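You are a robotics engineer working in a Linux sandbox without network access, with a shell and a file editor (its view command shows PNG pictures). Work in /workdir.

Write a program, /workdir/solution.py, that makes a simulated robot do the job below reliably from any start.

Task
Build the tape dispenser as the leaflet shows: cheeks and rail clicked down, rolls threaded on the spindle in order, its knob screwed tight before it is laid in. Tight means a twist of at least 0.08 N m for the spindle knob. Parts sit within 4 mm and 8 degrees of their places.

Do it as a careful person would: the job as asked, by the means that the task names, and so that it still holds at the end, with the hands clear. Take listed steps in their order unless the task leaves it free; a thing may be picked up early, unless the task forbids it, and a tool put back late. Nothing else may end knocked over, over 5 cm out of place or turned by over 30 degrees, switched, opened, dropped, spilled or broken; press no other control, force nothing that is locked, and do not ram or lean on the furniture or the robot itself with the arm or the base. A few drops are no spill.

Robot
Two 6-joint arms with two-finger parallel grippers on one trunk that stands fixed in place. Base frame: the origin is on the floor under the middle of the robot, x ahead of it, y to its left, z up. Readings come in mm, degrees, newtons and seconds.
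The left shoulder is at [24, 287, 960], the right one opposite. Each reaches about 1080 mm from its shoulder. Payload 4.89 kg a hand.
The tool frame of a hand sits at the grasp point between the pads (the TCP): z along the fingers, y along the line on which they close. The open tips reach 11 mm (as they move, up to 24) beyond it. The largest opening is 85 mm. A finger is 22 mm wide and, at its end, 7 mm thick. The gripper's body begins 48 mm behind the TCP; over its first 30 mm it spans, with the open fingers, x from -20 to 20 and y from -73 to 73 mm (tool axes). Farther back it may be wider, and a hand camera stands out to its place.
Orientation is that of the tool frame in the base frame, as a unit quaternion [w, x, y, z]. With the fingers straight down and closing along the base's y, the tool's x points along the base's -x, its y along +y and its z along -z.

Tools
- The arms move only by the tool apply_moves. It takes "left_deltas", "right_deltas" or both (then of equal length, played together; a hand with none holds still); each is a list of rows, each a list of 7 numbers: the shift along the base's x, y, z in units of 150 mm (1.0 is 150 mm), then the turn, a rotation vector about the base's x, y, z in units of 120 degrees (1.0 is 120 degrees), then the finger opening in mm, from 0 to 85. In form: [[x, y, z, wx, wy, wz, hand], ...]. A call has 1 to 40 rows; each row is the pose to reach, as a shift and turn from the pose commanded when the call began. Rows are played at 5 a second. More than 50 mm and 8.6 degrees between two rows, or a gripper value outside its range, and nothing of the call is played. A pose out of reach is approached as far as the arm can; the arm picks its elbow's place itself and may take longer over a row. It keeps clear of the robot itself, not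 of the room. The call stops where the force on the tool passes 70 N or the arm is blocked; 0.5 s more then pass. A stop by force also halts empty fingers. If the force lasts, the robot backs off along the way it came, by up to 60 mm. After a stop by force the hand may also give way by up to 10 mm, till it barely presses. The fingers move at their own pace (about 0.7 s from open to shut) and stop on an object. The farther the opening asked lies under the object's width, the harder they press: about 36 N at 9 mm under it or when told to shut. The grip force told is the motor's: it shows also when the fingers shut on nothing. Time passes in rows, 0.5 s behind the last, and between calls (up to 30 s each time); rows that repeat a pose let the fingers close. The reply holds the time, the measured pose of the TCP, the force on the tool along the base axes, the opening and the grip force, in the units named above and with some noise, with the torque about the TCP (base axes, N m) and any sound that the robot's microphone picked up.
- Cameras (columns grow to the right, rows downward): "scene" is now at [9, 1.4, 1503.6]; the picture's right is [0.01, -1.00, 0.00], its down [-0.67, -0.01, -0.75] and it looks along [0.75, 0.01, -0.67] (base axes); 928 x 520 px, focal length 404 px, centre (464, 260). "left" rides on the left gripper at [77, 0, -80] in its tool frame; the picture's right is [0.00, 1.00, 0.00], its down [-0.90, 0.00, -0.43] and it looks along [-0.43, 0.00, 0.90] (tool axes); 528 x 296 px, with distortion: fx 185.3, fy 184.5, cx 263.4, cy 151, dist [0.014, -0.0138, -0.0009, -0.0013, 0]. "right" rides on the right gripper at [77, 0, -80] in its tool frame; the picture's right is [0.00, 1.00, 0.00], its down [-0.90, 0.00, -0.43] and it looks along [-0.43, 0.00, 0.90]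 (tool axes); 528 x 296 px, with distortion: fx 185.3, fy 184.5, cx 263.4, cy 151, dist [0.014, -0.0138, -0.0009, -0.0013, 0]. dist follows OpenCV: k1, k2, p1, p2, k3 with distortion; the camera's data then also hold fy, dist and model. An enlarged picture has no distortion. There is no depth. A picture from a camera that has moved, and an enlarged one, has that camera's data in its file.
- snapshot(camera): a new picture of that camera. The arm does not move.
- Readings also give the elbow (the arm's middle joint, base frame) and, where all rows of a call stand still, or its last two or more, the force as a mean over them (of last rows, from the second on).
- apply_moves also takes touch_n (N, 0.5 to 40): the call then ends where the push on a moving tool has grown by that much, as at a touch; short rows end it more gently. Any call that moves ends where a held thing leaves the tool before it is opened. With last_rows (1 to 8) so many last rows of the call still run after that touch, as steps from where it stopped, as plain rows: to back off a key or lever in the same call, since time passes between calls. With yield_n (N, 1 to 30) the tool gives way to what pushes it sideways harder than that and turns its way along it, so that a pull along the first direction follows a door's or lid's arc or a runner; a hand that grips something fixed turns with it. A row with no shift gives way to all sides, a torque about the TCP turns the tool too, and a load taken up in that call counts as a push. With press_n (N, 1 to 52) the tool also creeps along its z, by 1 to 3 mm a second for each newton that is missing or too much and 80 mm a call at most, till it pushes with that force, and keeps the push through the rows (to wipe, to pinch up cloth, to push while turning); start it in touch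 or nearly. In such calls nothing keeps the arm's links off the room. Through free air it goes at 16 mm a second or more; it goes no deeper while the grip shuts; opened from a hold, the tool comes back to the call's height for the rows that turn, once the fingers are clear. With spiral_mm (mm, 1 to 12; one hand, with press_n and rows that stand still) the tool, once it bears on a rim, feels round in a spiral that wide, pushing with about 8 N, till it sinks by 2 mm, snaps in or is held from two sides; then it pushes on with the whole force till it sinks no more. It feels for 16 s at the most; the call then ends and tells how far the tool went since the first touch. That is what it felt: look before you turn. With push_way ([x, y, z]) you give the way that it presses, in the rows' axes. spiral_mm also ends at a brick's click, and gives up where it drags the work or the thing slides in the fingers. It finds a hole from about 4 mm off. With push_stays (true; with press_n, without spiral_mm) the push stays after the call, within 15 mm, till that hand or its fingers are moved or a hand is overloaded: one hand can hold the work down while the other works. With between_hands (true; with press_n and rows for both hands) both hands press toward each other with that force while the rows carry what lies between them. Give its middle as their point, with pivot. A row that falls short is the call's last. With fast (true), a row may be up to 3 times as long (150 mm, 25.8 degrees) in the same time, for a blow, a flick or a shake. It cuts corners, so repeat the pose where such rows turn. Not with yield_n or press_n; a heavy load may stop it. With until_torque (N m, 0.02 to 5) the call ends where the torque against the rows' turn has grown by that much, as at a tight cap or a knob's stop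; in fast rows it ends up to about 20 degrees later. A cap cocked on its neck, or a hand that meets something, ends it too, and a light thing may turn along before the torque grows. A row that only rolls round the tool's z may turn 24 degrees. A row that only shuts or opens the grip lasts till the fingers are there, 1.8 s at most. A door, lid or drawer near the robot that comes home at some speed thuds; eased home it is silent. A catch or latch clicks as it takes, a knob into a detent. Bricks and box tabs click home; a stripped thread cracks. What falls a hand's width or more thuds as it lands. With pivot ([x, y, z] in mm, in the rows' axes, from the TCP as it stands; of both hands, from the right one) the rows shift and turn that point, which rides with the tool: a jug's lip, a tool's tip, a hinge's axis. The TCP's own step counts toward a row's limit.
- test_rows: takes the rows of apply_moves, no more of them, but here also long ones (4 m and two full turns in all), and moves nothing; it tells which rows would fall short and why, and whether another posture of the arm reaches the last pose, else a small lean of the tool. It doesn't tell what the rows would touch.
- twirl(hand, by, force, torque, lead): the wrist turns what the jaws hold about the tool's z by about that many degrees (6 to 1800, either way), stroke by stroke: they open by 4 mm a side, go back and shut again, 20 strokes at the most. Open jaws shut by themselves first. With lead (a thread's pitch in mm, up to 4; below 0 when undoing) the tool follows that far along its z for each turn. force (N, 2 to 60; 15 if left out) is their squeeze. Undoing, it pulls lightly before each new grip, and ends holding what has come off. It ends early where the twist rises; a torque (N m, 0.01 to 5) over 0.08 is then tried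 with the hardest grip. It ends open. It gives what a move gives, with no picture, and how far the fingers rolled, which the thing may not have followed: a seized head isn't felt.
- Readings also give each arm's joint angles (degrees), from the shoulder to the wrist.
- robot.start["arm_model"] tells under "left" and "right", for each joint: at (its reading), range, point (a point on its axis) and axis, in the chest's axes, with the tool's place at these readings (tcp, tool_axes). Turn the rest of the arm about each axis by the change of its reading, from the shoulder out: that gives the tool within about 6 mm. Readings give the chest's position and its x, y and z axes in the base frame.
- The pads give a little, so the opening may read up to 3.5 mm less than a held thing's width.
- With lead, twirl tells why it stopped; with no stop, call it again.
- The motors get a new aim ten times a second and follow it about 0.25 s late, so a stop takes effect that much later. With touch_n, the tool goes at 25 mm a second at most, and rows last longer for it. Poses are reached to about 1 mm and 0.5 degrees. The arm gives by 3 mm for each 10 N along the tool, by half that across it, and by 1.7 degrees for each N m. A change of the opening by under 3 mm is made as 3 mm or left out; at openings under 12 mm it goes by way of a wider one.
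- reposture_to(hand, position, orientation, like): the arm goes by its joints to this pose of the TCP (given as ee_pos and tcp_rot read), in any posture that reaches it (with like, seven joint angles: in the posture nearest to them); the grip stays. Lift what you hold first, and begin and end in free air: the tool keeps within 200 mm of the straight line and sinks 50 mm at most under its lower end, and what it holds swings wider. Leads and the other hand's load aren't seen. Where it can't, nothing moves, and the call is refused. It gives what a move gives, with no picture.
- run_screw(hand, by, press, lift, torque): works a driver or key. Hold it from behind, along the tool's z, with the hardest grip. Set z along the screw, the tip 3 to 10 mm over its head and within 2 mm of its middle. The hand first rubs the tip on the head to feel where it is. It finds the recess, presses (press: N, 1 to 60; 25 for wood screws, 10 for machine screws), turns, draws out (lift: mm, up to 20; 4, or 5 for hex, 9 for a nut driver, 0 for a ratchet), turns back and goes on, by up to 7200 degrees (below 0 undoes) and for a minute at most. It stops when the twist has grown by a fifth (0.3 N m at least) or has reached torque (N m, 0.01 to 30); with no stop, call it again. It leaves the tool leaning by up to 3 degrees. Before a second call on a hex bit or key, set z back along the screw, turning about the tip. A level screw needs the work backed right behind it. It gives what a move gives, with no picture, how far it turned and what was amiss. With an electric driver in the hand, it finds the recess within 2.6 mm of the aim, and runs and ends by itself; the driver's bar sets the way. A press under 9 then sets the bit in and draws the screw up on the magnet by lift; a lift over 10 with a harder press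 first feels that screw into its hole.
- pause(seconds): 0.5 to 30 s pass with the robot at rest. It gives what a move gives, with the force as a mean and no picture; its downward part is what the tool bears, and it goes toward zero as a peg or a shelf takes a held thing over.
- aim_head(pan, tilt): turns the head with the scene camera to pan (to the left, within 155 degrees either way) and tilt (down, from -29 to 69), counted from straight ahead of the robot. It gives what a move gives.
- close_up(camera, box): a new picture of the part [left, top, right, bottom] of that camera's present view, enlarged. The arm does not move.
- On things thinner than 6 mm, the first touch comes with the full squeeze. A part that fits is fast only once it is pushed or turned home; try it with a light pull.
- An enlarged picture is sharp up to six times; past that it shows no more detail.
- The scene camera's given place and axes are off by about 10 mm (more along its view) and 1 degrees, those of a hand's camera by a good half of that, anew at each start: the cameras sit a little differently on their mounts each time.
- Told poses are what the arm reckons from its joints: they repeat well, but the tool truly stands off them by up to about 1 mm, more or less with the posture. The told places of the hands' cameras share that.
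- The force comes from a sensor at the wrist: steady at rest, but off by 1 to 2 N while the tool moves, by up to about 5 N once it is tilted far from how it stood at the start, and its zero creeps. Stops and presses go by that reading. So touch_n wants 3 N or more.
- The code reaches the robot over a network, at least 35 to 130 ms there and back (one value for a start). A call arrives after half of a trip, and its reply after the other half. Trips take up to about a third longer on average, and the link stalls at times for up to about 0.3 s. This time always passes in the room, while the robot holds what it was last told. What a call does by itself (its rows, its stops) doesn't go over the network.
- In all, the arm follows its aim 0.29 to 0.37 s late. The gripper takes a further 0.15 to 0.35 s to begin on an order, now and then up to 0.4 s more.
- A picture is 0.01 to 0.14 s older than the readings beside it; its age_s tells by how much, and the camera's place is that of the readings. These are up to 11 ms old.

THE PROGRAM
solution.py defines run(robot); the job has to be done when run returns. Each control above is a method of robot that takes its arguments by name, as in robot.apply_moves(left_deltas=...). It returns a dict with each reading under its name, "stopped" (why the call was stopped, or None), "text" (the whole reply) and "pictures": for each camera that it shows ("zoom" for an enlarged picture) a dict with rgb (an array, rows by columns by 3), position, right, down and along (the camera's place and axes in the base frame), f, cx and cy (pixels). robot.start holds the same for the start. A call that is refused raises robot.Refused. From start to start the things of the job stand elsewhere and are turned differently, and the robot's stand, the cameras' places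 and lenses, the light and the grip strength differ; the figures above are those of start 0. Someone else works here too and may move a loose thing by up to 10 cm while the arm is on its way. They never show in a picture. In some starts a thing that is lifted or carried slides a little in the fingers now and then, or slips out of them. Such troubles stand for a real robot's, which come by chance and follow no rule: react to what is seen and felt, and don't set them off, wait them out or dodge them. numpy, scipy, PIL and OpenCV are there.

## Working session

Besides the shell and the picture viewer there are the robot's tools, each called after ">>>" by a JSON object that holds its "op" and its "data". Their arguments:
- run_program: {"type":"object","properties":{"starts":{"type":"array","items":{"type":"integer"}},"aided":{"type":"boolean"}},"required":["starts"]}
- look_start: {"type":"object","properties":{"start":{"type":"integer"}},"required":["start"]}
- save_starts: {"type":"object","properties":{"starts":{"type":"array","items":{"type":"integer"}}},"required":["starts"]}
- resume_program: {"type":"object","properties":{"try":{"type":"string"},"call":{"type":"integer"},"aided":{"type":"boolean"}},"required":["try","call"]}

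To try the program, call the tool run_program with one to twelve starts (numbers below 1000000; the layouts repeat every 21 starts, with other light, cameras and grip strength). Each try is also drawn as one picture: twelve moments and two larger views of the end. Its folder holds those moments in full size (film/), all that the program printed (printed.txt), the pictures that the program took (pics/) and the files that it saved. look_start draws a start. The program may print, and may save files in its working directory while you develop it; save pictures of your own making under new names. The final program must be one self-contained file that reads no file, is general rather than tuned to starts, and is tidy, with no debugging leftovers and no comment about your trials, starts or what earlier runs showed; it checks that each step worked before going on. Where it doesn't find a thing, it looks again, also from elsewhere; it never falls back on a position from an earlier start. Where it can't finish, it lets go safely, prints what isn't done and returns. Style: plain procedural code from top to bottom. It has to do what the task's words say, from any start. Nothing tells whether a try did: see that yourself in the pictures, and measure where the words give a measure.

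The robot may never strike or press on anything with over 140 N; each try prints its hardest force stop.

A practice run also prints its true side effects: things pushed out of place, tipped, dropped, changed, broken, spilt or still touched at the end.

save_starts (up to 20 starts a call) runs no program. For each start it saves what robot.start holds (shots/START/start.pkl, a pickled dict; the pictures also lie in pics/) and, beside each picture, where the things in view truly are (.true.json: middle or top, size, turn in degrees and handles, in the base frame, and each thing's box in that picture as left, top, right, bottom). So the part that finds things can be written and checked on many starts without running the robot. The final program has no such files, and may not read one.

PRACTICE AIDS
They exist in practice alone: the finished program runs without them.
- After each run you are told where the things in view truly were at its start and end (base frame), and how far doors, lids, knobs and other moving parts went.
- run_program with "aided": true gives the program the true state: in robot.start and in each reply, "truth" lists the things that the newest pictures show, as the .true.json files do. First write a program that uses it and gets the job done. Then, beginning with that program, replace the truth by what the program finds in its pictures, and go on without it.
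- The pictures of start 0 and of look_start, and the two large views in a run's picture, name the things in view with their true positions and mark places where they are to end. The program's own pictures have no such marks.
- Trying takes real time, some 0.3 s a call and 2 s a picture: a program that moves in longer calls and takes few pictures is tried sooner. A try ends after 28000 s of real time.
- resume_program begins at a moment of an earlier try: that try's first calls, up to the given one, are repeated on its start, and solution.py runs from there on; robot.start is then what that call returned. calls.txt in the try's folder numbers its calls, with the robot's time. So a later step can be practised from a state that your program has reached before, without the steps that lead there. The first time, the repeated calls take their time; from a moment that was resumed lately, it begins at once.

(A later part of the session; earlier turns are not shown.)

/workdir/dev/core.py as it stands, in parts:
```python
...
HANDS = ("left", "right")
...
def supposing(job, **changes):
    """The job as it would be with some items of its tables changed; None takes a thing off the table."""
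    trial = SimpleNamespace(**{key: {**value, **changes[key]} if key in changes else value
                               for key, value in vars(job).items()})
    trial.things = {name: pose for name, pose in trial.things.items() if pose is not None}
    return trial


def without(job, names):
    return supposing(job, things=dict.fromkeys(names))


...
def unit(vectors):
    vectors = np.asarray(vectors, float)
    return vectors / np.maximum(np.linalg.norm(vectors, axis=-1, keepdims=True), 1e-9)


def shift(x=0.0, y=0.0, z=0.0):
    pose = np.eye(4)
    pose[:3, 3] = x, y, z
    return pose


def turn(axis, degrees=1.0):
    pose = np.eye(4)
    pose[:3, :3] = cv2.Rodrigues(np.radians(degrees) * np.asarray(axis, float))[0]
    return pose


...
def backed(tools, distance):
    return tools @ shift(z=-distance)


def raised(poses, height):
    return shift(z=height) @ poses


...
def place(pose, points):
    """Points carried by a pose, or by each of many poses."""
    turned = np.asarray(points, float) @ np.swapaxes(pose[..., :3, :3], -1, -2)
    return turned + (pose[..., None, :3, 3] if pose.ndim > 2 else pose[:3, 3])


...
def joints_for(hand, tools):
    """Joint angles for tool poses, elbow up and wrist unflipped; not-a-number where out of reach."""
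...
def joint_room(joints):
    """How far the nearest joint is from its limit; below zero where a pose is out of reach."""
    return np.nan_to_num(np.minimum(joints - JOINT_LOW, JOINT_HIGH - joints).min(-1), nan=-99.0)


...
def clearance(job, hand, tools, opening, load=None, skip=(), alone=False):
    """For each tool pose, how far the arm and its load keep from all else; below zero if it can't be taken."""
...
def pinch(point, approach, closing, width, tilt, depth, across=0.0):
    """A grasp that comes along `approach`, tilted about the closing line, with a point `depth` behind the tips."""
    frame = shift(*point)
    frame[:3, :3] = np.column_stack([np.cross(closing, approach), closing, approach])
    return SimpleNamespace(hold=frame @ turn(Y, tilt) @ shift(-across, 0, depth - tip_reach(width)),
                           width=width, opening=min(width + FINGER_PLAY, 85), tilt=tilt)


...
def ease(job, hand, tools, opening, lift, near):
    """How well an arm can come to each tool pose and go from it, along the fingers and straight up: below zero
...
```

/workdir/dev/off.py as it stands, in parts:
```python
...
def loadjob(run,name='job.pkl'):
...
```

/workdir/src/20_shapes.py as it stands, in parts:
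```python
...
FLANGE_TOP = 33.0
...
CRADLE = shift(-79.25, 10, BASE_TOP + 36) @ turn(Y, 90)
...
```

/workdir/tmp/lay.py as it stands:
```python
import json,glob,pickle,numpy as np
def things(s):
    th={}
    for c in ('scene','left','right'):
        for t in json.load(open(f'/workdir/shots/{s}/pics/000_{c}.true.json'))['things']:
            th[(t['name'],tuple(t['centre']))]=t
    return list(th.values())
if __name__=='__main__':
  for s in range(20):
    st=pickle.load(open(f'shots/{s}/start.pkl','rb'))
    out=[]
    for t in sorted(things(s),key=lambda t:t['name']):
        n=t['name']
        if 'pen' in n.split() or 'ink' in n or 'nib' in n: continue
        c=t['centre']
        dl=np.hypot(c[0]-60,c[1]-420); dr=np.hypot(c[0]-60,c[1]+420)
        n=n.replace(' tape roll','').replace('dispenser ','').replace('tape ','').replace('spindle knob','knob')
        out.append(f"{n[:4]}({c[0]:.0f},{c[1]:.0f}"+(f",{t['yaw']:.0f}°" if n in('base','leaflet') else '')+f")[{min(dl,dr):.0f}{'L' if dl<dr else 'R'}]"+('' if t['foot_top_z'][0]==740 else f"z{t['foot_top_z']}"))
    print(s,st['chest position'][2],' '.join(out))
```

```bash
cd /workdir && grep -v " again \| candidate " runs/057_start609/trace.txt | sed -e 's/ T \[[^]]*\]//' | cut -c1-170 | awk '$1>25 && $1<75 || $1>370' | grep -v "press\|twirl\|in hand\|touch"; ls runs/057_start609/[cs]*.pkl | xargs -n1 basename | tr '\n' ' '; for r in 034_start0 039_start233 040_start309; do grep -A2 " comfort " runs/$r/trace.txt | cut -c1-100; done; grep -h " comfort 0\| comfort -" -A2 runs/0[3-5]*/trace.txt | cut -c1-80 | grep -v "^--" | tail -40
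```

```text
26 52
26 55
27 ===== find the parts robot time 106.0 cpu 92
33 look base [-2.2  0.4] [0.66 0.81]
33 comfort -0.17
33 [-0.21 -0.21 -0.   -0.37 -0.56]
33 ===== have the base within reach robot time 150.2 cpu 97
36 cheek one right -30 0.72
39 look cheek one [0.1 0. ] [0.77 0.8 ]
41 look cheek one [-0.2 -0.3] [0.7 0.8]
56 look base [-1.6  0.2] [0.43 0.8 ]
71 look base [-1.6  0.4] [0.36 0.8 ]
71 ===== click cheek one down robot time 235.1 cpu 102
382 look spindle [0.6 0.9] [0.67 0.8 ]
385 look base [-1.8 -1.7] [0.5  0.81]
385 Setback there is no way to handle the spindle < lay_in arrange
389 cradle [[36.5, -219.7, 53.0], [-82.0, -219.7, -65.5]]
389 move aside spindle right -30 [778. -90. 740.] [0. 0. 1.]
391 look spindle [-0.2 -0.3] [0.41 0.8 ]
393 look spindle [ 0.2 -0.2] [0.1 0.8]
402 move aside spindle left -45 [ 779. -170.  740.] [0. 0. 1.]
404 look spindle [-5.5  1.1] [0.16 0.82]
406 look spindle [-4.9  0. ] [0.01 0.8 ]
418 look spindle [-3.8 -3. ] [0.54 0.87]
421 look base [-1.8  0.7] [0.43 0.8 ]
421 Setback there is no way to handle the spindle < lay_in arrange
425 cradle [[36.5, -213.5, 219.7], [-82.0, -213.5, 101.2]]
425 move aside spindle left -30 [778. -90. 740.] [0. 0. 1.]
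427 look spindle [-1.7  0.4] [0.43 0.8 ]
429 look spindle [-0.6 -0.2] [0.15 0.8 ]
438 move aside spindle left 45 [ 779. -170.  740.] [0. 0. 1.]
440 look spindle [3.2 0.9] [0.8  0.84]
442 look spindle [1.9 0.4] [0.8  0.81]
454 look spindle [-2.6  1.4] [0.69 0.82]
457 look base [-1.6 -0.4] [0.71 0.8 ]
457 Setback there is no way to handle the spindle < lay_in arrange
461 cradle [[36.5, -214.2, 216.8], [-82.0, -214.2, 98.3]]
461 move aside spindle right 30 [778. -90. 740.] [0. 0. 1.]
463 look spindle [-1.5 -0.9] [0.8 0.8]
465 look spindle [ 0.2 -0.1] [0.79 0.8 ]
474 move aside spindle right -30 [ 779. -170.  740.] [0. 0. 1.]
476 look spindle [-1.1  1.4] [0.41 0.8 ]
478 look spindle [-0.3  0.2] [0.1 0.8]
490 look spindle [-2.3  1. ] [0.18 0.8 ]
493 look base [-0.3  1.7] [0.66 0.8 ]
493 Setback there is no way to handle the spindle < lay_in arrange
497 cradle [[36.5, -212.8, 215.7], [-82.0, -212.8, 97.2]]
497 move aside spindle left -30 [778. -90. 740.] [0. 0. 1.]
499 look spindle [-0.6  0.1] [0.44 0.8 ]
501 look spindle [-0.6  0.1] [0.15 0.8 ]
510 move aside spindle right 45 [758. -10. 740.] [0. 0. 1.]
512 look spindle [-4.2  1.1] [0.86 0.88]
514 look spindle [-0.6  0.1] [0.8 0.8]
526 look spindle [0.5 0.8] [0.62 0.8 ]
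529 look base [-1.4 -0.3] [0.2 0.8]
529 Setback there is no way to handle the spindle < lay_in arrange
530 ===== end robot time 1623.0 cpu 340
c123.pkl c179.pkl c213.pkl c232.pkl c253.pkl c27.pkl c272.pkl c291.pkl c310.pkl c33.pkl c347.pkl c71.pkl s385.pkl s421.pkl s457.pkl s493.pkl s529.pkl 32 comfort -0.26
32 [-0.19 -0.32 -0.04 -0.56 -0.56]
32 move aside spindle left 15 [938. 211. 740.] [0. 0. 1.]
32 comfort 1.0
32 ===== have the base within reach robot time 138.7 cpu 73
35 again base scene 0.55 0.42
33 comfort 0.66
33 ===== have the base within reach robot time 142.4 cpu 69
36 again base scene 0.55 0.45
49 drag base left -10 65.8 [-42.  -3.]
32 comfort 0.64
32 ===== have the base within reach robot time 144.1 cpu 75
35 again base scene 0.46 0.37
38 comfort -0.1
38 [0.87 0.87 0.87 0.87 0.87]
38 move aside roll green right 0 [ 913. -199.  740.] [0. 0. 1.]
32 comfort 0.36
32 [1.   1.   1.   0.89 1.  ]
32 drag base left 0 65.8 [-42.  -5.]
33 comfort 0.76
33 ===== have the base within reach robot time 146.3 cpu 78
36 again base scene 0.52 0.44
32 comfort 0.56
32 ===== have the base within reach robot time 142.1 cpu 74
35 again base scene 0.45 0.37
53 comfort 0.84
53 ===== have the base within reach robot time 225.2 cpu 105
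56 again base scene 0.55 0.41
32 comfort 0.87
32 ===== have the base within reach robot time 136.5 cpu 64
35 again base scene 0.57 0.44
33 comfort 0.66
33 ===== have the base within reach robot time 142.4 cpu 69
36 again base scene 0.55 0.45
32 comfort 0.75
32 ===== have the base within reach robot time 138.9 cpu 91
35 again base scene 0.51 0.47
33 comfort 0.69
33 ===== have the base within reach robot time 146.8 cpu 82
36 again base scene 0.53 0.46
39 comfort -0.15
39 [0.87 0.87 0.87 0.87 0.87]
39 move aside roll green right 0 [ 913. -199.  740.] [0. 0. 1.]
33 comfort -0.17
33 [-0.21 -0.21 -0.   -0.37 -0.56]
33 ===== have the base within reach robot time 150.2 cpu 97
44 comfort 0.82
44 ===== have the base within reach robot time 194.1 cpu 125
47 again base scene 0.54 0.46
```

```bash
cd /workdir && grep -v " again \| candidate " runs/034_start0/trace.txt | cut -c1-120 | grep "comfort\|drag\|move\|lay in\|cheek.*\(left\|right\) -\?[0-9]* [0-9.-]*$\|rail \(left\|right\)" ; sed -n 1,75p src/20_shapes.py; cat > tmp/s5.py <<'EOF'
import sys; sys.path.insert(0,'/workdir/dev')
from off import *
job=loadjob('057_start609','s385.pkl'); job.setbacks=0
B=job.things['base'].copy(); print(np.round(B,2)); print({n:np.round(p[:3,3]) for n,p in job.things.items()})
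gone=without(job,['spindle'])
def bestof(base,tilts,spins,cramped=False):
    t=supposing(gone,things={'base':base}); t.cramped=cramped
    out=[]
    for hand in HANDS:
        G=[(tl,sp) for tl in tilts for sp in spins]
        tools=np.array([base@CRADLE@turn(Z,sp)@pinch((0,0,FLANGE_TOP+45),-Z,X,44,tl,10).hold for tl,sp in G])
        e=ease(t,hand,tools,62,36,('base','table'))
        k=e.argmax(); w=np.stack([tools[k],backed(tools[k],25),backed(tools[k],50),raised(tools[k],18),raised(tools[k],36)])
        out.append(f"{hand[0]} {e[k]:.2f} {G[k]} z{np.round(tools[k,:3,2],2)} jr{joint_room(joints_for(hand,w)).min():.0f} c{clearance(t,hand,w,62,None,('base','table'),True).min():.0f}/{clearance(t,hand,w,62,None,(),True).min():.1f}")
    return ' | '.join(out)
for d,yaw in ((0,0),(42,0),(42,15),(42,-15),(42,30),(42,-30)):
    base=shift(*place(turn(Z,yaw),d*unit(B[:3,3]*[-1,-1,0])))@B
    print(d,yaw,bestof(base,range(-90,91,15),range(0,360,15)))
    print('   fine',bestof(base,range(-90,91,5),range(0,360,5)))
for spin in (-22,22):
  for d in (0,42):
    print('turn',spin,d,bestof(shift(-d)@B@turn(Z,spin),range(-90,91,15),range(0,360,15)))
EOF
python tmp/s5.py
```

```text
32 comfort -0.26
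32 move aside spindle left 15 [938. 211. 740.] [0. 0. 1.]
46 drag base right -30 65.8 [-41.  11.]
60 cheek one right -30 0.72
97 cheek two left -15 0.84
138 rail right 30 0.11
150 in hand rail left right 0.54 23.7 [-0.4  0.6  3.3 -4.4]
157 in hand rail right 0.59 14.0 [-0.8 -0.3 -0.3 -0.1]
188 move aside spindle left 15 [838. 211. 740.] [0. 0. 1.]
350 lay in right -30 -0.14
# ---------------------------------------------------------------- shapes

def prism(outline, low, high, frame=np.eye(4), plain=False):
    """An outline in x and y, drawn out along z. A plain solid lacks the thing's own colour."""
    outline = np.array(outline, float)
    return SimpleNamespace(outline=outline, round=False, frame=frame, plain=plain,
                           low=np.append(outline.min(0), low), high=np.append(outline.max(0), high))


def block(xs, ys, zs, frame=np.eye(4), plain=False):
    return prism([(xs[0], ys[0]), (xs[1], ys[0]), (xs[1], ys[1]), (xs[0], ys[1])], *zs, frame, plain)


def lathe(outline, frame=np.eye(4), plain=False):
    """An outline of (radius, height) points, turned round z."""
    outline = np.array(outline, float)
    radius, top = outline.max(0)
    return SimpleNamespace(outline=outline, round=True, frame=frame, plain=plain,
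                           low=np.array([-radius, -radius, outline[:, 1].min()]),
                           high=np.array([radius, radius, top]))


def carried(solid, pose, plain=False):
    return SimpleNamespace(**dict(vars(solid), frame=pose @ solid.frame, plain=solid.plain or plain))


ROLLS = ["roll pink", "roll orange", "roll yellow", "roll green", "roll teal", "roll purple"]
CHEEKS = ["cheek one", "cheek two"]
LEAFLETS = ["leaflet one", "leaflet two"]
PARTS = ["base", "spindle", *CHEEKS, "rail", "knob", *ROLLS]
TABLE_HEIGHT = 740.0
BASE_TOP = 20.5
PEG_HEIGHT = 10.5
PEGS = [(-59.25, -6), (-59.25, 26), (59.25, -6), (59.25, 26), (-30, -33), (30, -33)]
SEATS = {"cheek": [shift(x, 10, BASE_TOP) @ turn(Z, 90) for x in (-59.25, 59.25)],
         "rail": [shift(0, -33, BASE_TOP)]}
ROLL_HEIGHT = 15.0
FLANGE_TOP = 33.0
BARREL_TOP = 125.5
STUD_TOP = 138.0
CRADLE = shift(-79.25, 10, BASE_TOP + 36) @ turn(Y, 90)
LEAN = turn(Y, 28) @ turn(Z, -90) @ turn(X, 90)
CHEEK_SIDE = [(27, 0), (27, 30), (17, 52), (9.5, 52), (6.5, 47.3), (6.5, 30)]
SPINDLE_FOOT = [(0, 0), (18, 0), (18, 11), (5.8, 11), (5.8, 29), (19, 29), (19, FLANGE_TOP)]
KNOB_OUTLINE = [(0, 0), (19, 0), (19, 4), (5.8, 4), (5.8, 22), (18.2, 22), (18.2, 32), (0, 33)]
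SHAPES = {
    "table": [block((-300, 300), (-600, 600), (-30, 0))],
    "wall": [block((300, 400), (-1500, 1500), (-100, 1500))],
    "leaflet": [block((-210, 210), (0, 297), (-2, 0), LEAN), block((0, 190), (-210, 210), (0, 2))],
    "base": [block((-95, 95), (-45, 45), (4, BASE_TOP)), block((-92, 92), (-42, 42), (0, 4), plain=True)]
    + [lathe([(0, 0), (2.9, 0), (2.9, PEG_HEIGHT), (0, PEG_HEIGHT)], shift(*peg, BASE_TOP), True) for peg in PEGS],
    "cheek": [prism(CHEEK_SIDE + [(-x, z) for x, z in CHEEK_SIDE[::-1]], -7, 7, turn(X, 90))],
    "rail": [block((-45, 45), (-7, 7), (0, 24))],
    "roll": [lathe([(inner, 0), (outer, 0), (outer, ROLL_HEIGHT), (inner, ROLL_HEIGHT)], plain=inner < 15)
             for inner, outer in ((14.8, 16.2), (16.2, 22))],
    "spindle": [lathe(SPINDLE_FOOT + [(14.1, FLANGE_TOP), (14.1, 122.3), (12, BARREL_TOP), (0, BARREL_TOP)]),
                lathe([(0, BARREL_TOP), (2.8, BARREL_TOP), (2.8, STUD_TOP - 1), (0, STUD_TOP)], plain=True)],
    "knob": [lathe(KNOB_OUTLINE)],
}
FURNITURE = {"table": np.eye(4), "wall": np.eye(4), LEAFLETS[0]: shift(72, 250), LEAFLETS[1]: shift(72, -300)}
SHAPES["desk"] = SHAPES["table"] + [carried(solid, FURNITURE[name]) for name in LEAFLETS for solid in SHAPES["leaflet"]]
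STANDING, LYING, ON_END, UPENDED = np.eye(4), turn(X, 90), turn(Y, 90), turn(X, 180)
# the ways in which a thing can rest, each with the turn about the upright after which it looks the same
RESTS = {"base": [(STANDING, 360)],
         "cheek": [(LYING, 360), (STANDING, 180), (UPENDED, 180), (ON_END, 360)],
         "rail": [(LYING, 180), (STANDING, 180), (ON_END, 180)],
         "roll": [(STANDING, 1), (LYING, 180)],
         "spindle": [(STANDING, 1), (LYING, 360)],
         "knob": [(STANDING, 1), (LYING, 360), (UPENDED, 1)]}


def kind_of(name):
    """Things are named by their kind and, if there are several, a second word: "roll pink"."""
    return name.split()[0]

[[ 9.0000e-02  1.0000e+00  0.0000e+00  9.6789e+02]
 [-1.0000e+00  9.0000e-02  0.0000e+00  2.8000e+00]
 [ 0.0000e+00  0.0000e+00  1.0000e+00  7.4000e+02]
 [ 0.0000e+00  0.0000e+00  0.0000e+00  1.0000e+00]]
{'table': array([968., 310., 740.]), 'wall': array([968., 310., 740.]), 'leaflet one': array([1048.,  564.,  740.]), 'leaflet two': array([1047.,   12.,  740.]), 'base': array([968.,   3., 740.]), 'spindle': array([758.,  -9., 740.])}
0 0 l -4.95 (-90, 0) z[-1.   -0.09 -0.  ] jr-99 c-99/-99.0 | r -0.22 (-45, 105) z[ 0.12  0.72 -0.68] jr-4 c-99/-99.0
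   fine l -0.04 (90, 355) z[ 0.99  0.09 -0.09] jr-1 c-99/-99.0 | r -0.03 (-80, 185) z[0.96 0.26 0.09] jr-1 c-99/-99.0
42 0 l -0.01 (-60, 150) z[ 0.7   0.56 -0.43] jr-0 c-99/-99.0 | r 0.09 (-30, 90) z[-0.08  0.86 -0.5 ] jr2 c64/0.8
   fine l -0.00 (-70, 160) z[ 0.85  0.42 -0.32] jr12 c4/-20.4 | r 0.09 (-30, 90) z[-0.08  0.86 -0.5 ] jr2 c64/0.8
42 15 l -4.95 (-90, 0) z[-1.   -0.09 -0.  ] jr-99 c-99/-99.0 | r 0.14 (-30, 90) z[-0.08  0.86 -0.5 ] jr3 c63/0.8
   fine l -0.02 (-65, 145) z[ 0.7   0.49 -0.52] jr8 c4/-12.7 | r 0.14 (-30, 90) z[-0.08  0.86 -0.5 ] jr3 c63/0.8
42 -15 l -0.03 (-60, 135) z[ 0.57  0.55 -0.61] jr-1 c-99/-99.0 | r -0.11 (60, 15) z[0.79 0.57 0.22] jr-2 c-99/-99.0
   fine l -0.01 (-70, 120) z[ 0.44  0.38 -0.81] jr-0 c-99/-99.0 | r -0.01 (25, 330) z[ 0.29  0.93 -0.21] jr-0 c-99/-99.0
42 30 l -0.07 (-75, 165) z[ 0.91  0.34 -0.25] jr1 c3/-47.2 | r 0.03 (-30, 90) z[-0.08  0.86 -0.5 ] jr1 c59/0.8
   fine l -0.01 (-70, 150) z[ 0.78  0.41 -0.47] jr10 c4/-13.6 | r 0.03 (-30, 90) z[-0.08  0.86 -0.5 ] jr1 c59/0.8
42 -30 l -0.56 (-90, 105) z[ 0.26  0.02 -0.97] jr4 c83/-0.1 | r -0.38 (-15, 105) z[-0.02  0.97 -0.25] jr-8 c-99/-99.0
   fine l -0.00 (-60, 155) z[ 0.74  0.57 -0.37] jr1 c4/-15.7 | r -0.01 (-65, 100) z[ 0.12  0.43 -0.89] jr-0 c-99/-99.0
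turn -22 0 l -0.11 (-75, 180) z[ 1.   -0.03 -0.  ] jr-2 c-99/-99.0 | r 0.53 (-45, 90) z[ 0.21  0.68 -0.71] jr11 c45/1.4
turn -22 42 l -0.07 (-45, 135) z[ 0.68  0.53 -0.5 ] jr5 c3/-15.0 | r 0.87 (-45, 90) z[ 0.21  0.68 -0.71] jr27 c82/1.4
turn 22 0 l -4.95 (-90, 0) z[-0.89 -0.45 -0.  ] jr-99 c-99/-99.0 | r -0.01 (-60, 120) z[ 0.16  0.64 -0.75] jr-0 c-99/-99.0
turn 22 42 l -0.09 (90, 345) z[ 0.86  0.44 -0.26] jr4 c3/-41.5 | r -0.06 (-30, 135) z[-0.08  0.93 -0.35] jr-1 c-99/-99.0
```

```bash
cd /workdir && wc -l src/* && cat src/80_steps.py
```

```text
   106 src/10_head.py
   160 src/20_shapes.py
   138 src/30_arm.py
   122 src/40_motion.py
   218 src/50_vision.py
   224 src/55_search.py
   445 src/60_look.py
   312 src/70_grasp.py
   183 src/75_arrange.py
   427 src/80_steps.py
    78 src/90_run.py
  2413 total
# ---------------------------------------------------------------- the steps of the leaflet

TIGHT = 0.15
BASE_LEEWAY = 42.0


def attach(job, name, host, seat):
    """A part that is in its place counts as a piece of its host from then on."""
    SHAPES[host] = SHAPES[host] + [carried(solid, seat, name not in ROLLS) for solid in SHAPES[kind_of(name)]]
    skin.cache_clear()
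    bounds_of.cache_clear()
    job.loose.remove(name)
    job.things.pop(name, None)
    job.seats[name] = host, seat


def hover_over(job, hand, host, seat, height):
    """Holds the load over its seat on a host, after a close look at both from there or from beside it."""
    above = tool_for(job, hand, raised(job.things[host] @ seat, height))
    offsets = np.vstack([np.zeros(3), ring(45, 0, 35), ring(70, 0, 55)])
    poses = np.array([shift(*offset) @ above for offset in offsets])
    room = clearance(job, hand, poses, job.opening[hand], job.load[hand])
    trials = [supposing(job, tool={hand: pose}) for pose in poses]
    focus = place(above @ job.load[hand].grip, middle_of(kind_of(job.load[hand].name)))
    sight = np.array([share_in_sight(trial, whole_view(trial, hand), host, focus) for trial in trials])
    worth = sight - np.linalg.norm(offsets, axis=1) / 500 - 2 * (room < min(room[0] - 1, 10))
    travel(job, hand, poses[np.argmax(worth + waver(job, len(poses)) / 2)])
    look_at_load(job, hand, [hand])
    look_again(job, hand, host)
    glide(job, hand, tool_for(job, hand, raised(job.things[host] @ seat, height)))


def look_from_aside(job, hand, host):
    """The free hand looks at the load and its host together, along the line on which the pads close. That shows
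    how far forward the load sits, which its own hand's camera can hardly tell."""
    load, pose, closing = job.load[hand], held_pose(job, hand), job.tool[hand][:3, 1]
    kind, trial = kind_of(load.name), supposing(job, things={load.name: pose})
    middle = place(pose, middle_of(kind))

    def rate(view):
        ray = middle - view.told[:3, 3]
        sight = min(share_in_sight(trial, view, load.name), share_in_sight(job, view, host, middle))
        return sight * (unit(ray) @ closing) ** 2 - np.linalg.norm(ray) / 2000

    view = go_and_look(job, points_round(middle - 20 * Z, 30 + size_of(kind) / 2), rate)
    found = view and find_again(job, host, view, 8, 0)
    if found:
        keep(job, host, view, job.things[host], found.pose)
        look_at_load(job, hand, [view.camera])
        ray, seen = (middle - view.told[:3, 3]) * [1, 1, 0], held_pose(job, hand)
        drift = place(found.pose @ inverse(job.things[host]), middle) - middle
        drift += ray * ((place(seen, middle_of(kind)) - middle - drift) @ closing) / (ray @ closing)
        load.grip = inverse(job.tool[hand]) @ shift(*-drift) @ seen
        trace("aside", np.round(drift, 1), np.round(place(held_pose(job, hand), middle_of(kind)) - middle, 1), np.round(unit(ray) @ closing, 2))
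    if view:
        park(job, view.camera)


def bring_down(job, hand, host, seat, height, slack, rim=0.0, shifts=(0,)):
    """Lowers the load into its seat, to within `slack`, and returns what the wrist read before it touched. If it
    lands lower than `rim`, it is pushed and feels round for the hole. It is tried at `shifts` along the host's x."""
    name = job.load[hand].name
    job.seats[name] = host, seat
    for _ in range(3):
        hover_over(job, hand, host, seat, height)
        if name == "spindle" or name != "knob" and job.setbacks:
            look_from_aside(job, hand, host)
        for goal in [job.things[host] @ shift(along) @ seat for along in shifts]:
            glide(job, hand, tool_for(job, hand, raised(goal, height)))
            free = upward_force(job, hand)
            above = lower(job, hand, goal)
            for options in ({}, {"spiral_mm": 4}):
                if slack < above < rim:
                    press(job, hand, free + 10, **options)
                    check_load(job, hand)
                    above = height_over(job, hand, goal)
                    trace("pressed to", round(above, 1))
            if -7 < above < slack:
                return free
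            if feel_to(job, hand, raised(job.tool[hand], height - height_over(job, hand, goal)), 9):
                raise Setback(f"the {name} is stuck")
        job.setbacks += 1
    raise Setback(f"the {name} does not go into its place")


def top_grasps(kind):
    """Grasps of a cheek or the rail by its faces, from above when it stands."""
    points = {"cheek": [(0, 0, 27)], "rail": [(x, 0, 15) for x in (-24, -12, 0, 12, 24)]}[kind]
    return [pinch(point, -Z, sign * Y, 14, tilt, 9)
            for point, sign, tilt in product(points, (1, -1), range(-45, 46, 15))]


def free_seats(job, name):
    """The poses on the base that a cheek or the rail may still take, each either way round."""
    taken = [seat for other, (_, seat) in job.seats.items() if other not in job.loose]
    return np.array([seat @ turn(Z, yaw) for seat in SEATS[kind_of(name)] for yaw in (0, 180)
                     if all(apart(seat, other)[0] > 1 for other in taken)])


def plan_mounting(job, name):
    """Chooses a seat for a cheek or the rail, and the hand and grasp that set it there. A part that doesn't
    stand is picked up by the other hand and handed over."""
    pose, kind, plans = job.things[name], kind_of(name), []
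    goals, seconds = job.things["base"] @ free_seats(job, name), top_grasps(kind)
    if pose[2, 2] > 0.9:
        return best(plan_carry(job, name, seconds, goals, 30, "base"))
    firsts = grasps_from_above(kind, pose, PINCHES[kind], range(-45, 46, 15))
    gaps = np.array([[grippers_apart(first, second) for second in seconds] for first in firsts])
    for hand in HANDS:
        picking = rate_grasps(job, OTHER[hand], pose, firsts, 30, (name, "table", "base"))
        for goal in goals if picking.max() > 0 else []:
            placing = rate_grasps(without(job, [name]), hand, goal, seconds, 30, ("base",))
            worst = np.minimum(np.minimum.outer(picking, placing), (gaps - 3) / 5)
            for i, j in np.argwhere(worst > 0):
                first, second = firsts[i], seconds[j]
                awkward = abs(first.tilt) / 400 + abs(second.tilt) / 150 + abs(second.hold[0, 3]) / 100
                plans.append(SimpleNamespace(hand=hand, grasp=second, goal=goal, first=first,
                                             worth=worst[i, j] - awkward + waver(job)))
    for plan in sorted(plans, key=lambda plan: -plan.worth)[:12]:
        plan.meeting = meeting_place(job, name, OTHER[plan.hand], plan.first, plan.grasp)
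        if plan.meeting is not None:
            return plan
    return None


def base_comfort(job):
    """How easily the hands could do the work on the base, were no loose parts about; below zero not at all."""
    bare, base = without(job, [name for name in job.loose if name != "base"]), job.things["base"]
    mounted = {f"{kind} {index}": base @ seat for kind in SEATS for index, seat in enumerate(SEATS[kind])}
    rolls = grasps_from_above("spindle", STANDING, PINCHES["rolls"], (-90, -75, -60, -45, 45, 60, 75, 90))
    tasks = [(supposing(bare, things=mounted), base @ CRADLE, rolls, ("base", *mounted))]
    for name in [name for name in CHEEKS + ["rail"] if name in job.loose]:
        grasps = [grasp for grasp in top_grasps(kind_of(name)) if abs(grasp.tilt) <= 30]
        tasks += [(bare, base @ seat, grasps, ("base",)) for seat in free_seats(job, name)[::2]]
    return min(max(rate_grasps(trial, hand, goal, grasps, 30, near).max() for hand in HANDS)
               for trial, goal, grasps, near in tasks)


def plan_drawing_base(job, goal):
    """A grasp by which the base can be drawn to a pose: two pegs in line with its middle, or a part that is on."""
    base, grasps = job.things["base"], []
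    way = unit(place(inverse(base), goal[:3, 3]))
    for name in CHEEKS + ["rail"]:
        if name not in job.loose:
            grasps += [SimpleNamespace(**dict(vars(grasp), hold=job.seats[name][1] @ grasp.hold))
                       for grasp in top_grasps(kind_of(name))]
            continue
        for seat in free_seats(job, name):
            if abs(np.cross(seat[:3, 3], way)[2]) < 45:
                width = 65.8 if name == "rail" else 37.8
                grasps += [pinch(seat[:3, 3] + 2.5 * Z, -Z, seat[:3, 0], width, tilt, 0, -10 * np.sign(tilt))
                           for tilt in range(-30, 31, 10)]
    points, others = place(straight(base, goal, 12), skin("base", 9.0)[0]).reshape(-1, 3), without(job, ["base"])
    room = room_at(others, points, ("table", *LEAFLETS)).min()
    return best(plan_carry(job, "base", grasps, goal[None], 20, "table")) if grasps and room > 6 else None


def draw_base(job):
    """Draws the base a little nearer if it is too far off to work on."""
    arrange(job, ["base"], lambda job: True)
    check_on(job, "base")
    base, comfort = job.things["base"], base_comfort(job)
    trace("comfort", round(comfort, 2))
    if comfort > 0.5:
        return
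    nearer = BASE_LEEWAY * unit(base[:3, 3] * [-1, -1, 0])
    goals = [shift(*place(turn(Z, yaw), nearer)) @ base for yaw in (0, 15, -15, 30, -30)]
    comforts = [base_comfort(supposing(job, things={"base": goal})) for goal in goals]
    trace(np.round(comforts, 2))
    if max(comforts) < comfort + 0.2:
        return
    goal = goals[np.argmax(comforts)]
    plan = arrange(job, ["base"], lambda job: plan_drawing_base(job, goal), ["base"])
    trace("drag base", plan.hand, plan.grasp.tilt, plan.grasp.width, np.round(goal[:2, 3] - base[:2, 3]))
    reach_for(job, plan.hand, "base", plan.grasp)
    shut_on(job, plan.hand, "base", plan.grasp)
    move = shift(*goal[:3, 3] - base[:3, 3])
    glide(job, plan.hand, move @ job.tool[plan.hand], 4)
    say(job, plan.hand, job.tool[plan.hand], "drawn")
    job.things["base"] = move @ job.things["base"]
    let_go(job, plan.hand)
    look_again(job, plan.hand, "base")


def press_with_fingertips(job, hand, name, grasp):
    """Where the grip can't push hard enough, the shut fingertips press on top of a part that sits on its pegs."""
    x, clicks = np.copysign(13, -grasp.hold[0, 2]) if name in CHEEKS else 0, job.clicks
    pose = job.things[name]
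    tips = fingertips_on(place(pose, (x, 0, bounds_of(kind_of(name))[1, 2])), pose @ grasp.hold)
    travel(job, hand, raised(tips, 35))
    set_fingers(job, hand, 0)
    glide(job, hand, raised(tips, 15), 8)
    free = upward_force(job, hand)
    if feel_to(job, hand, raised(tips, -5), 4):
        for force in (30, 42):
            if job.clicks == clicks:
                press(job, hand, free + force)
        bear(job, hand, free)
    glide(job, hand, raised(tips, 35))


def resists_pull(job, hand, name, grasp):
    """Tries a part that sits on its pegs with a light pull: if it is fast, the base's weight comes on the hand."""
    reach_for(job, hand, name, grasp)
    free = upward_force(job, hand)
    shut_on(job, hand, name, grasp)
    start = job.tool[hand]
    send(job, hand, [raised(start, 4)] * 3)
    pull = free - upward_force(job, hand)
    trace("pull", round(pull, 1))
    send(job, hand, [start] * 3)
    let_go(job, hand)
    return pull > 2.5


def on_its_seat(job, name):
    """Whether a part that is still loose rests where it was to go."""
    host, seat = job.seats.get(name, (None, None))
    return {name, host} <= job.things.keys() and apart(job.things[name], job.things[host] @ seat)[0] < 7


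def set_on_pegs(job, name):
    """Brings a cheek or the rail onto its pegs and pushes it down as hard as the grip allows."""
    if name == "rail":
        arrange(job, [name], lambda job: True)
        if not rail_holes_down(job):
            move_aside(job, name, lambda job: True)
            raise Setback("the rail's holes could not be seen")
    plan = arrange(job, [name, "base"], lambda job: plan_mounting(job, name))
    hand, seat = plan.hand, inverse(job.things["base"]) @ plan.goal
    trace(name, hand, plan.grasp.tilt, round(plan.worth, 2))
    if hasattr(plan, "meeting"):
        take(job, OTHER[hand], name, plan.first)
        hand_over(job, OTHER[hand], plan.grasp, plan.meeting)
    else:
        take(job, hand, name, plan.grasp)
    job.clicks = 0
    free = bring_down(job, hand, "base", seat, 24, 7, PEG_HEIGHT + 4)
    job.things[name], job.load[hand] = job.things["base"] @ seat, None
    for force in (14, 19, 23):
        if not job.clicks:
            press(job, hand, free + force)
    bear(job, hand, free)
    let_go(job, hand)
    look_again(job, hand, "base")
    job.things[name] = job.things["base"] @ seat


def mount(job, name):
    """Clicks a cheek or the rail down on its pegs. Where no click is heard, it is tried with a light pull."""
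    if not on_its_seat(job, name):
        set_on_pegs(job, name)
    if not job.clicks:
        plan = arrange(job, [name], lambda job: best(plan_carry(job, name, top_grasps(kind_of(name)),
                                                                job.things[name][None], 30, "base")), [name])
        park(job, OTHER[plan.hand])
        press_with_fingertips(job, plan.hand, name, plan.grasp)
        if not job.clicks and not resists_pull(job, plan.hand, name, plan.grasp):
            raise Setback(f"the {name} is not fast")
    attach(job, name, *job.seats[name])


def plan_holding(job, turner):
    """How the other hand holds the rolls down from the side while one hand turns the knob; None if it can't."""
    spindle, holder = job.things["spindle"], OTHER[turner]
    turning = spindle @ shift(z=BARREL_TOP) @ SPINS[::3] @ pinch(PINCHES["knob"][0][0], -Z, X, 36, 0, 10).hold
    room = clearance(job, turner, turning, 54, None, ("spindle",), True)
    if spindle[2, 2] < 0.9 or np.sum(room > -99) < 6 or room[room > -99].min() < 4:
        return None
    sides = grasps_from_above("spindle", spindle, PINCHES["rolls"], (-80, -73, -66, -60, 80, 88))
    ratings = rate_grasps(job, holder, spindle, sides, 0, ("spindle", "table"))
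    for tool in turning[room > -99]:
        good, trial = np.flatnonzero(ratings > 0), supposing(job, tool={turner: tool}, opening={turner: 46})
        ways = np.array([backed(spindle @ sides[index].hold, back) for index in good for back in (0, 50)])
        gaps = clearance(trial, holder, ways, 62, None, job.things).reshape(-1, 2).min(1)
        ratings[good] = np.minimum(ratings[good], (gaps - 4) / 15)
    worth = np.where(ratings > 0, ratings + waver(job, len(sides)), 0)
    return SimpleNamespace(hand=turner, side=sides[worth.argmax()], worth=ratings.max()) if worth.max() > 0 else None


def stand_spindle(job):
    """Sees to it that the spindle stands; while it is bare, where both hands will have room to screw the knob on."""
    def suits(job):
        if ROLLS[0] not in job.loose:
            return job.things["spindle"][2, 2] > 0.9
        plans = (plan_holding(without(job, ROLLS + ["knob"]), hand) for hand in HANDS)
        return any(plan and plan.worth > 0.3 - 0.15 * job.setbacks for plan in plans)

    arrange(job, ["spindle"], suits)


def thread_roll(job, name):
    seat = shift(z=FLANGE_TOP + ROLL_HEIGHT * ROLLS.index(name))
    lift = STUD_TOP + 10 - seat[2, 3]

    def plan_threading(job):
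        grasps = grasps_from_above("roll", job.things[name], PINCHES["roll"], (-45, -30, -15, 0, 15, 30, 38, 45, 52))
        upright = job.things[name][2, 2] > 0.9
        return upright and best(plan_carry(job, name, grasps, job.things["spindle"] @ seat @ SPINS, lift, "spindle"))

    stand_spindle(job)
    hand = None
    if not on_its_seat(job, name):
        plan = arrange(job, [name, "spindle"], plan_threading)
        hand, way = plan.hand, inverse(job.things["spindle"]) @ plan.goal
        trace(name, hand, plan.grasp.tilt, round(plan.worth, 2))
        take(job, hand, name, plan.grasp)
        bring_down(job, hand, "spindle", way, lift, BARREL_TOP - seat[2, 3] - 10)
        if height_over(job, hand, job.things["spindle"] @ seat) > 7:
            job.last_seen[name] = held_pose(job, hand)[:3, 3]
            let_go(job, hand)
            raise Setback(f"the {name} caught on the barrel")
    attach(job, name, "spindle", seat)
    TINTS["spindle"] = ANY_COLOUR
    if hand:
        let_go(job, hand)


def plan_screwing(job):
    """Chooses the hand that brings and turns the knob, and how the other one holds the rolls down meanwhile."""
    plans, seats = [], job.things["spindle"] @ shift(z=BARREL_TOP) @ SPINS
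    trial = job if "knob" in job.loose else supposing(job, things={"knob": seats[0]})
    tops = grasps_from_above("knob", trial.things["knob"], PINCHES["knob"], [0])
    for hand in HANDS if trial.things["knob"][2, 2] > 0.9 else []:
        carries = plan_carry(trial, "knob", tops, seats, 35, "spindle", [hand])
        holding = plan_holding(without(job, ["knob"]), hand) if carries else None
        if holding:
            plan = min(carries, key=lambda plan: abs(joints_for(hand, plan.goal @ plan.grasp.hold)[0, 5]))
            plan.side, plan.worth = holding.side, min(plan.worth, holding.worth)
            plans.append(plan)
    return best(plans)


def twirl(job, hand, degrees):
    """Turns the knob by so much or till it is tight, and keeps count. Returns why it was stopped, if it was."""
    for _ in range(6):
        sign, stretch = float(np.sign(degrees)), float(np.clip(degrees, -1440, 1440))
        reply = note(job, job.robot.twirl(hand=hand, by=stretch, lead=sign, torque=TIGHT))
        say(job, hand, job.tool[hand], "twirl")
        rolled = sign * abs(reply["fingers rolled"])
        job.asked[hand], job.knob_turns, degrees = job.opening[hand], job.knob_turns + rolled / 360, degrees - rolled
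        if reply["stopped"] or sign * degrees < 20:
            break
    return reply["stopped"]


def screw_knob(job):
    """One hand presses the rolls on the spindle's flange to keep it still, while the other screws the knob tight."""
    loose = "knob" in job.loose
    stand_spindle(job)
    plan = arrange(job, ["knob", "spindle"] if loose else ["spindle"], plan_screwing)
    turner, holder, seat = plan.hand, OTHER[plan.hand], inverse(job.things["spindle"]) @ plan.goal
    trace("knob", turner, plan.side.tilt, round(plan.worth, 2))
    if loose:
        take(job, turner, "knob", plan.grasp)
    else:
        open_to(job, turner, plan.grasp.opening)
    travel(job, turner, raised(plan.goal, 25) @ plan.grasp.hold)
    reach_for(job, holder, "spindle", plan.side)
    shut_on(job, holder, "spindle", plan.side)
    free = upward_force(job, holder)
    press(job, holder, free + 20, push_stays=True)
    if loose:
        bring_down(job, turner, "spindle", seat, 22, 9.5, STUD_TOP - BARREL_TOP + 3)
        attach(job, "knob", "spindle", seat)
        job.load[turner] = None
    else:
        move_in(job, turner, job.things["spindle"] @ seat @ raised(plan.grasp.hold, 3))
    stopped = twirl(job, turner, 4 * 1440)
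    cocked = stopped and job.knob_turns < 3
    if cocked:
        twirl(job, turner, -360 * job.knob_turns - 20)
    open_to(job, turner, plan.grasp.opening)
    glide(job, turner, raised(job.tool[turner], 40))
    bear(job, holder, free)
    let_go(job, holder)
    if cocked or "torque asked" not in str(stopped):
        raise Setback("the knob jams on its thread" if cocked else "the knob does not get tight")


def hang_by_rolls(job, hand):
    """Lifted by its middle rolls, the spindle sinks in them till its knob rests on the last one."""
    play = BARREL_TOP - FLANGE_TOP - len(ROLLS) * ROLL_HEIGHT
    job.load[hand].grip = job.load[hand].grip @ shift(z=-play)
    for solid in SHAPES["spindle"]:
        if solid.frame[2, 3] in FLANGE_TOP + ROLL_HEIGHT * np.arange(2, len(ROLLS)):
            solid.frame = raised(solid.frame, play)


def centre_rolls(job, hand):
    """The rolls have slid toward the knob, so the spindle is set a little the other way in its slots."""
    goal = shift(*-1.2 * job.things["base"][:3, 0]) @ held_pose(job, hand)
    glide(job, hand, tool_for(job, hand, raised(goal, 6)), 4)
    lower(job, hand, goal)


def lay_in(job):
    """Lays the spindle into the cheeks' slots, and checks with a hand's camera that it lies there."""
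    def plan_laying(job):
        grasps = grasps_of(job, "spindle", job.things["spindle"])
        return best(plan_carry(job, "spindle", grasps, job.things["base"] @ CRADLE @ SPINS, 36, "base"))

    if not lies_in_cradle(job):
        plan = arrange(job, ["spindle", "base"], plan_laying)
        hand, seat = plan.hand, inverse(job.things["base"]) @ plan.goal
        trace("lay in", hand, plan.grasp.tilt, round(plan.worth, 2))
        take(job, hand, "spindle", plan.grasp)
        if held_pose(job, hand)[2, 2] > 0.9:
            hang_by_rolls(job, hand)
        bring_down(job, hand, "base", seat, 42, 5, 21, (0, 3, -3, 6, -6))
        centre_rolls(job, hand)
        job.things["spindle"] = job.things["base"] @ seat
        let_go(job, hand)
    for name in ("base", "spindle"):
        check_on(job, name)
    if not lies_in_cradle(job):
        raise Setback("the spindle does not lie in its slots")


def lies_in_cradle(job):
    if not {"base", "spindle"} <= job.things.keys():
        return False
    necks = [(0, 0, 20), (0, 0, BARREL_TOP + 13)]
    trace("cradle", np.round(place(inverse(job.things["base"] @ CRADLE) @ job.things["spindle"], necks) - necks, 1).tolist())
    return np.abs(place(job.things["spindle"], necks) - place(job.things["base"] @ CRADLE, necks)).max() < 5
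```

```bash
cd /workdir && cat src/90_run.py && cat tmp/s5.py && cat build.py
```

```text
# ---------------------------------------------------------------- the whole job

ATTEMPTS = 5


def withdraw(job, hand):
    """Takes a hand out from among the parts, wherever a setback left it. A load that is held back stays there."""
    load = job.load[hand]
    if load and feel_to(job, hand, raised(job.tool[hand], 15), 9):
        job.things[load.name], job.load[hand] = held_pose(job, hand), None
    if job.load[hand] or job.tool[hand][2, 3] > TABLE_HEIGHT + 220:
        return
    if job.reply[hand + "_finger_force"] > 5 and job.opening[hand] > 3:
        open_to(job, hand, job.opening[hand] + FINGER_PLAY)
    ways = [straight(job.tool[hand], end, 10) for end in (backed(job.tool[hand], 50), raised(job.tool[hand], 50))]
    way = max(ways, key=lambda way: np.minimum(clearance(job, hand, way, job.opening[hand]), 10).sum())
    follow(job, hand, way, 10, touch_n=15)


def free_hands(job):
    """Brings the hands back empty after a setback."""
    note(job, job.robot.pause(seconds=1.5))
    for hand in HANDS:
        if job.load[hand] and is_empty(job, hand):
            job.last_seen[job.load[hand].name], job.load[hand] = job.tool[hand][:3, 3], None
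    for hand in sorted(HANDS, key=lambda hand: bool(job.load[hand])):
        withdraw(job, hand)
    for hand in sorted(HANDS, key=lambda hand: bool(job.load[hand])):
        if job.load[hand]:
            set_down(job, hand)
        park(job, hand)


def persist(job, step, *names):
    """Does a step, with a few more tries after setbacks. Tells whether it got done.
    Before the third try its part is looked for anew, lest something else was taken for it."""
    job.setbacks, job.girth, job.cramped = 0, 0.0, False
    for attempt in range(ATTEMPTS):
        try:
            if attempt and step is not survey:
                free_hands(job)
            if attempt == 2:
                job.last_seen.update({name: centre_of(job, name) for name in names if name in job.things})
            if step not in (survey, free_hands):
                take_stock(job)
            step(job, *names)
            return True
        except Exception as trouble:
            print(f"Setback: {trouble}.")
            checkpoint(job, trouble)
            job.setbacks += 1
    return False


def begin(robot):
    job = SimpleNamespace(robot=robot, tool={}, opening={}, asked=dict.fromkeys(HANDS, 85.0), load=dict.fromkeys(HANDS),
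                          things={}, mounts={}, lenses=robot.start["pictures"], clutter=None, loose=list(PARTS),
                          seats={}, last_seen={}, setbacks=0, headroom=0.0, girth=0.0, cramped=False, clicks=0,
                          knob_turns=0.0, chance=np.random.default_rng(0))
    note(job, robot.start)
    return job


STEPS = [("find the parts", survey), ("have the base within reach", draw_base),
         *[(f"click {name} down", mount, name) for name in CHEEKS + ["rail"]],
         *[(f"thread {name} on", thread_roll, name) for name in ROLLS],
         ("screw the knob tight", screw_knob), ("lay the spindle in", lay_in)]


def run(robot):
    job, left = begin(robot), list(STEPS)
    while left and persist(job, *left[0][1:]):
        checkpoint(job, left[0][0])
        left.pop(0)
    if len(left) < len(STEPS) and not persist(job, free_hands):
        print("The hands could not be brought clear.")
    print("Not done: " + ", ".join(title for title, *_ in left) + "." if left else "The tape dispenser is built.")
    checkpoint(job, "end")
import sys; sys.path.insert(0,'/workdir/dev')
from off import *
job=loadjob('057_start609','s385.pkl'); job.setbacks=0
B=job.things['base'].copy(); print(np.round(B,2)); print({n:np.round(p[:3,3]) for n,p in job.things.items()})
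gone=without(job,['spindle'])
def bestof(base,tilts,spins,cramped=False):
    t=supposing(gone,things={'base':base}); t.cramped=cramped
    out=[]
    for hand in HANDS:
        G=[(tl,sp) for tl in tilts for sp in spins]
        tools=np.array([base@CRADLE@turn(Z,sp)@pinch((0,0,FLANGE_TOP+45),-Z,X,44,tl,10).hold for tl,sp in G])
        e=ease(t,hand,tools,62,36,('base','table'))
        k=e.argmax(); w=np.stack([tools[k],backed(tools[k],25),backed(tools[k],50),raised(tools[k],18),raised(tools[k],36)])
        out.append(f"{hand[0]} {e[k]:.2f} {G[k]} z{np.round(tools[k,:3,2],2)} jr{joint_room(joints_for(hand,w)).min():.0f} c{clearance(t,hand,w,62,None,('base','table'),True).min():.0f}/{clearance(t,hand,w,62,None,(),True).min():.1f}")
    return ' | '.join(out)
for d,yaw in ((0,0),(42,0),(42,15),(42,-15),(42,30),(42,-30)):
    base=shift(*place(turn(Z,yaw),d*unit(B[:3,3]*[-1,-1,0])))@B
    print(d,yaw,bestof(base,range(-90,91,15),range(0,360,15)))
    print('   fine',bestof(base,range(-90,91,5),range(0,360,5)))
for spin in (-22,22):
  for d in (0,42):
    print('turn',spin,d,bestof(shift(-d)@B@turn(Z,spin),range(-90,91,15),range(0,360,15)))
import sys,glob,ast
txt='\n\n\n'.join(open(f).read().strip('\n') for f in sorted(glob.glob('/workdir/src/*.py')))+'\n'
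open('/workdir/dev/core.py','w').write(txt+'\n\ndef trace(*a): print(*a)\ndef keep(*a): pass\ndef say(*a): pass\ndef checkpoint(*a): pass\n')
if len(sys.argv)==1:
    lines=txt.split('\n'); drop=set()
    for n in ast.walk(ast.parse(txt)):
        if isinstance(n,ast.Expr) and isinstance(n.value,ast.Call) and getattr(n.value.func,'id','') in ('trace','keep','say','checkpoint'):
            drop|=set(range(n.lineno-1,n.end_lineno))
    txt='\n'.join(l for i,l in enumerate(lines) if i not in drop); ast.parse(txt)
for f in sys.argv[1:]:
    txt+='\n\n'+open(f).read()
open('/workdir/solution.py','w').write(txt)
print(len(txt.splitlines()),'lines')
```

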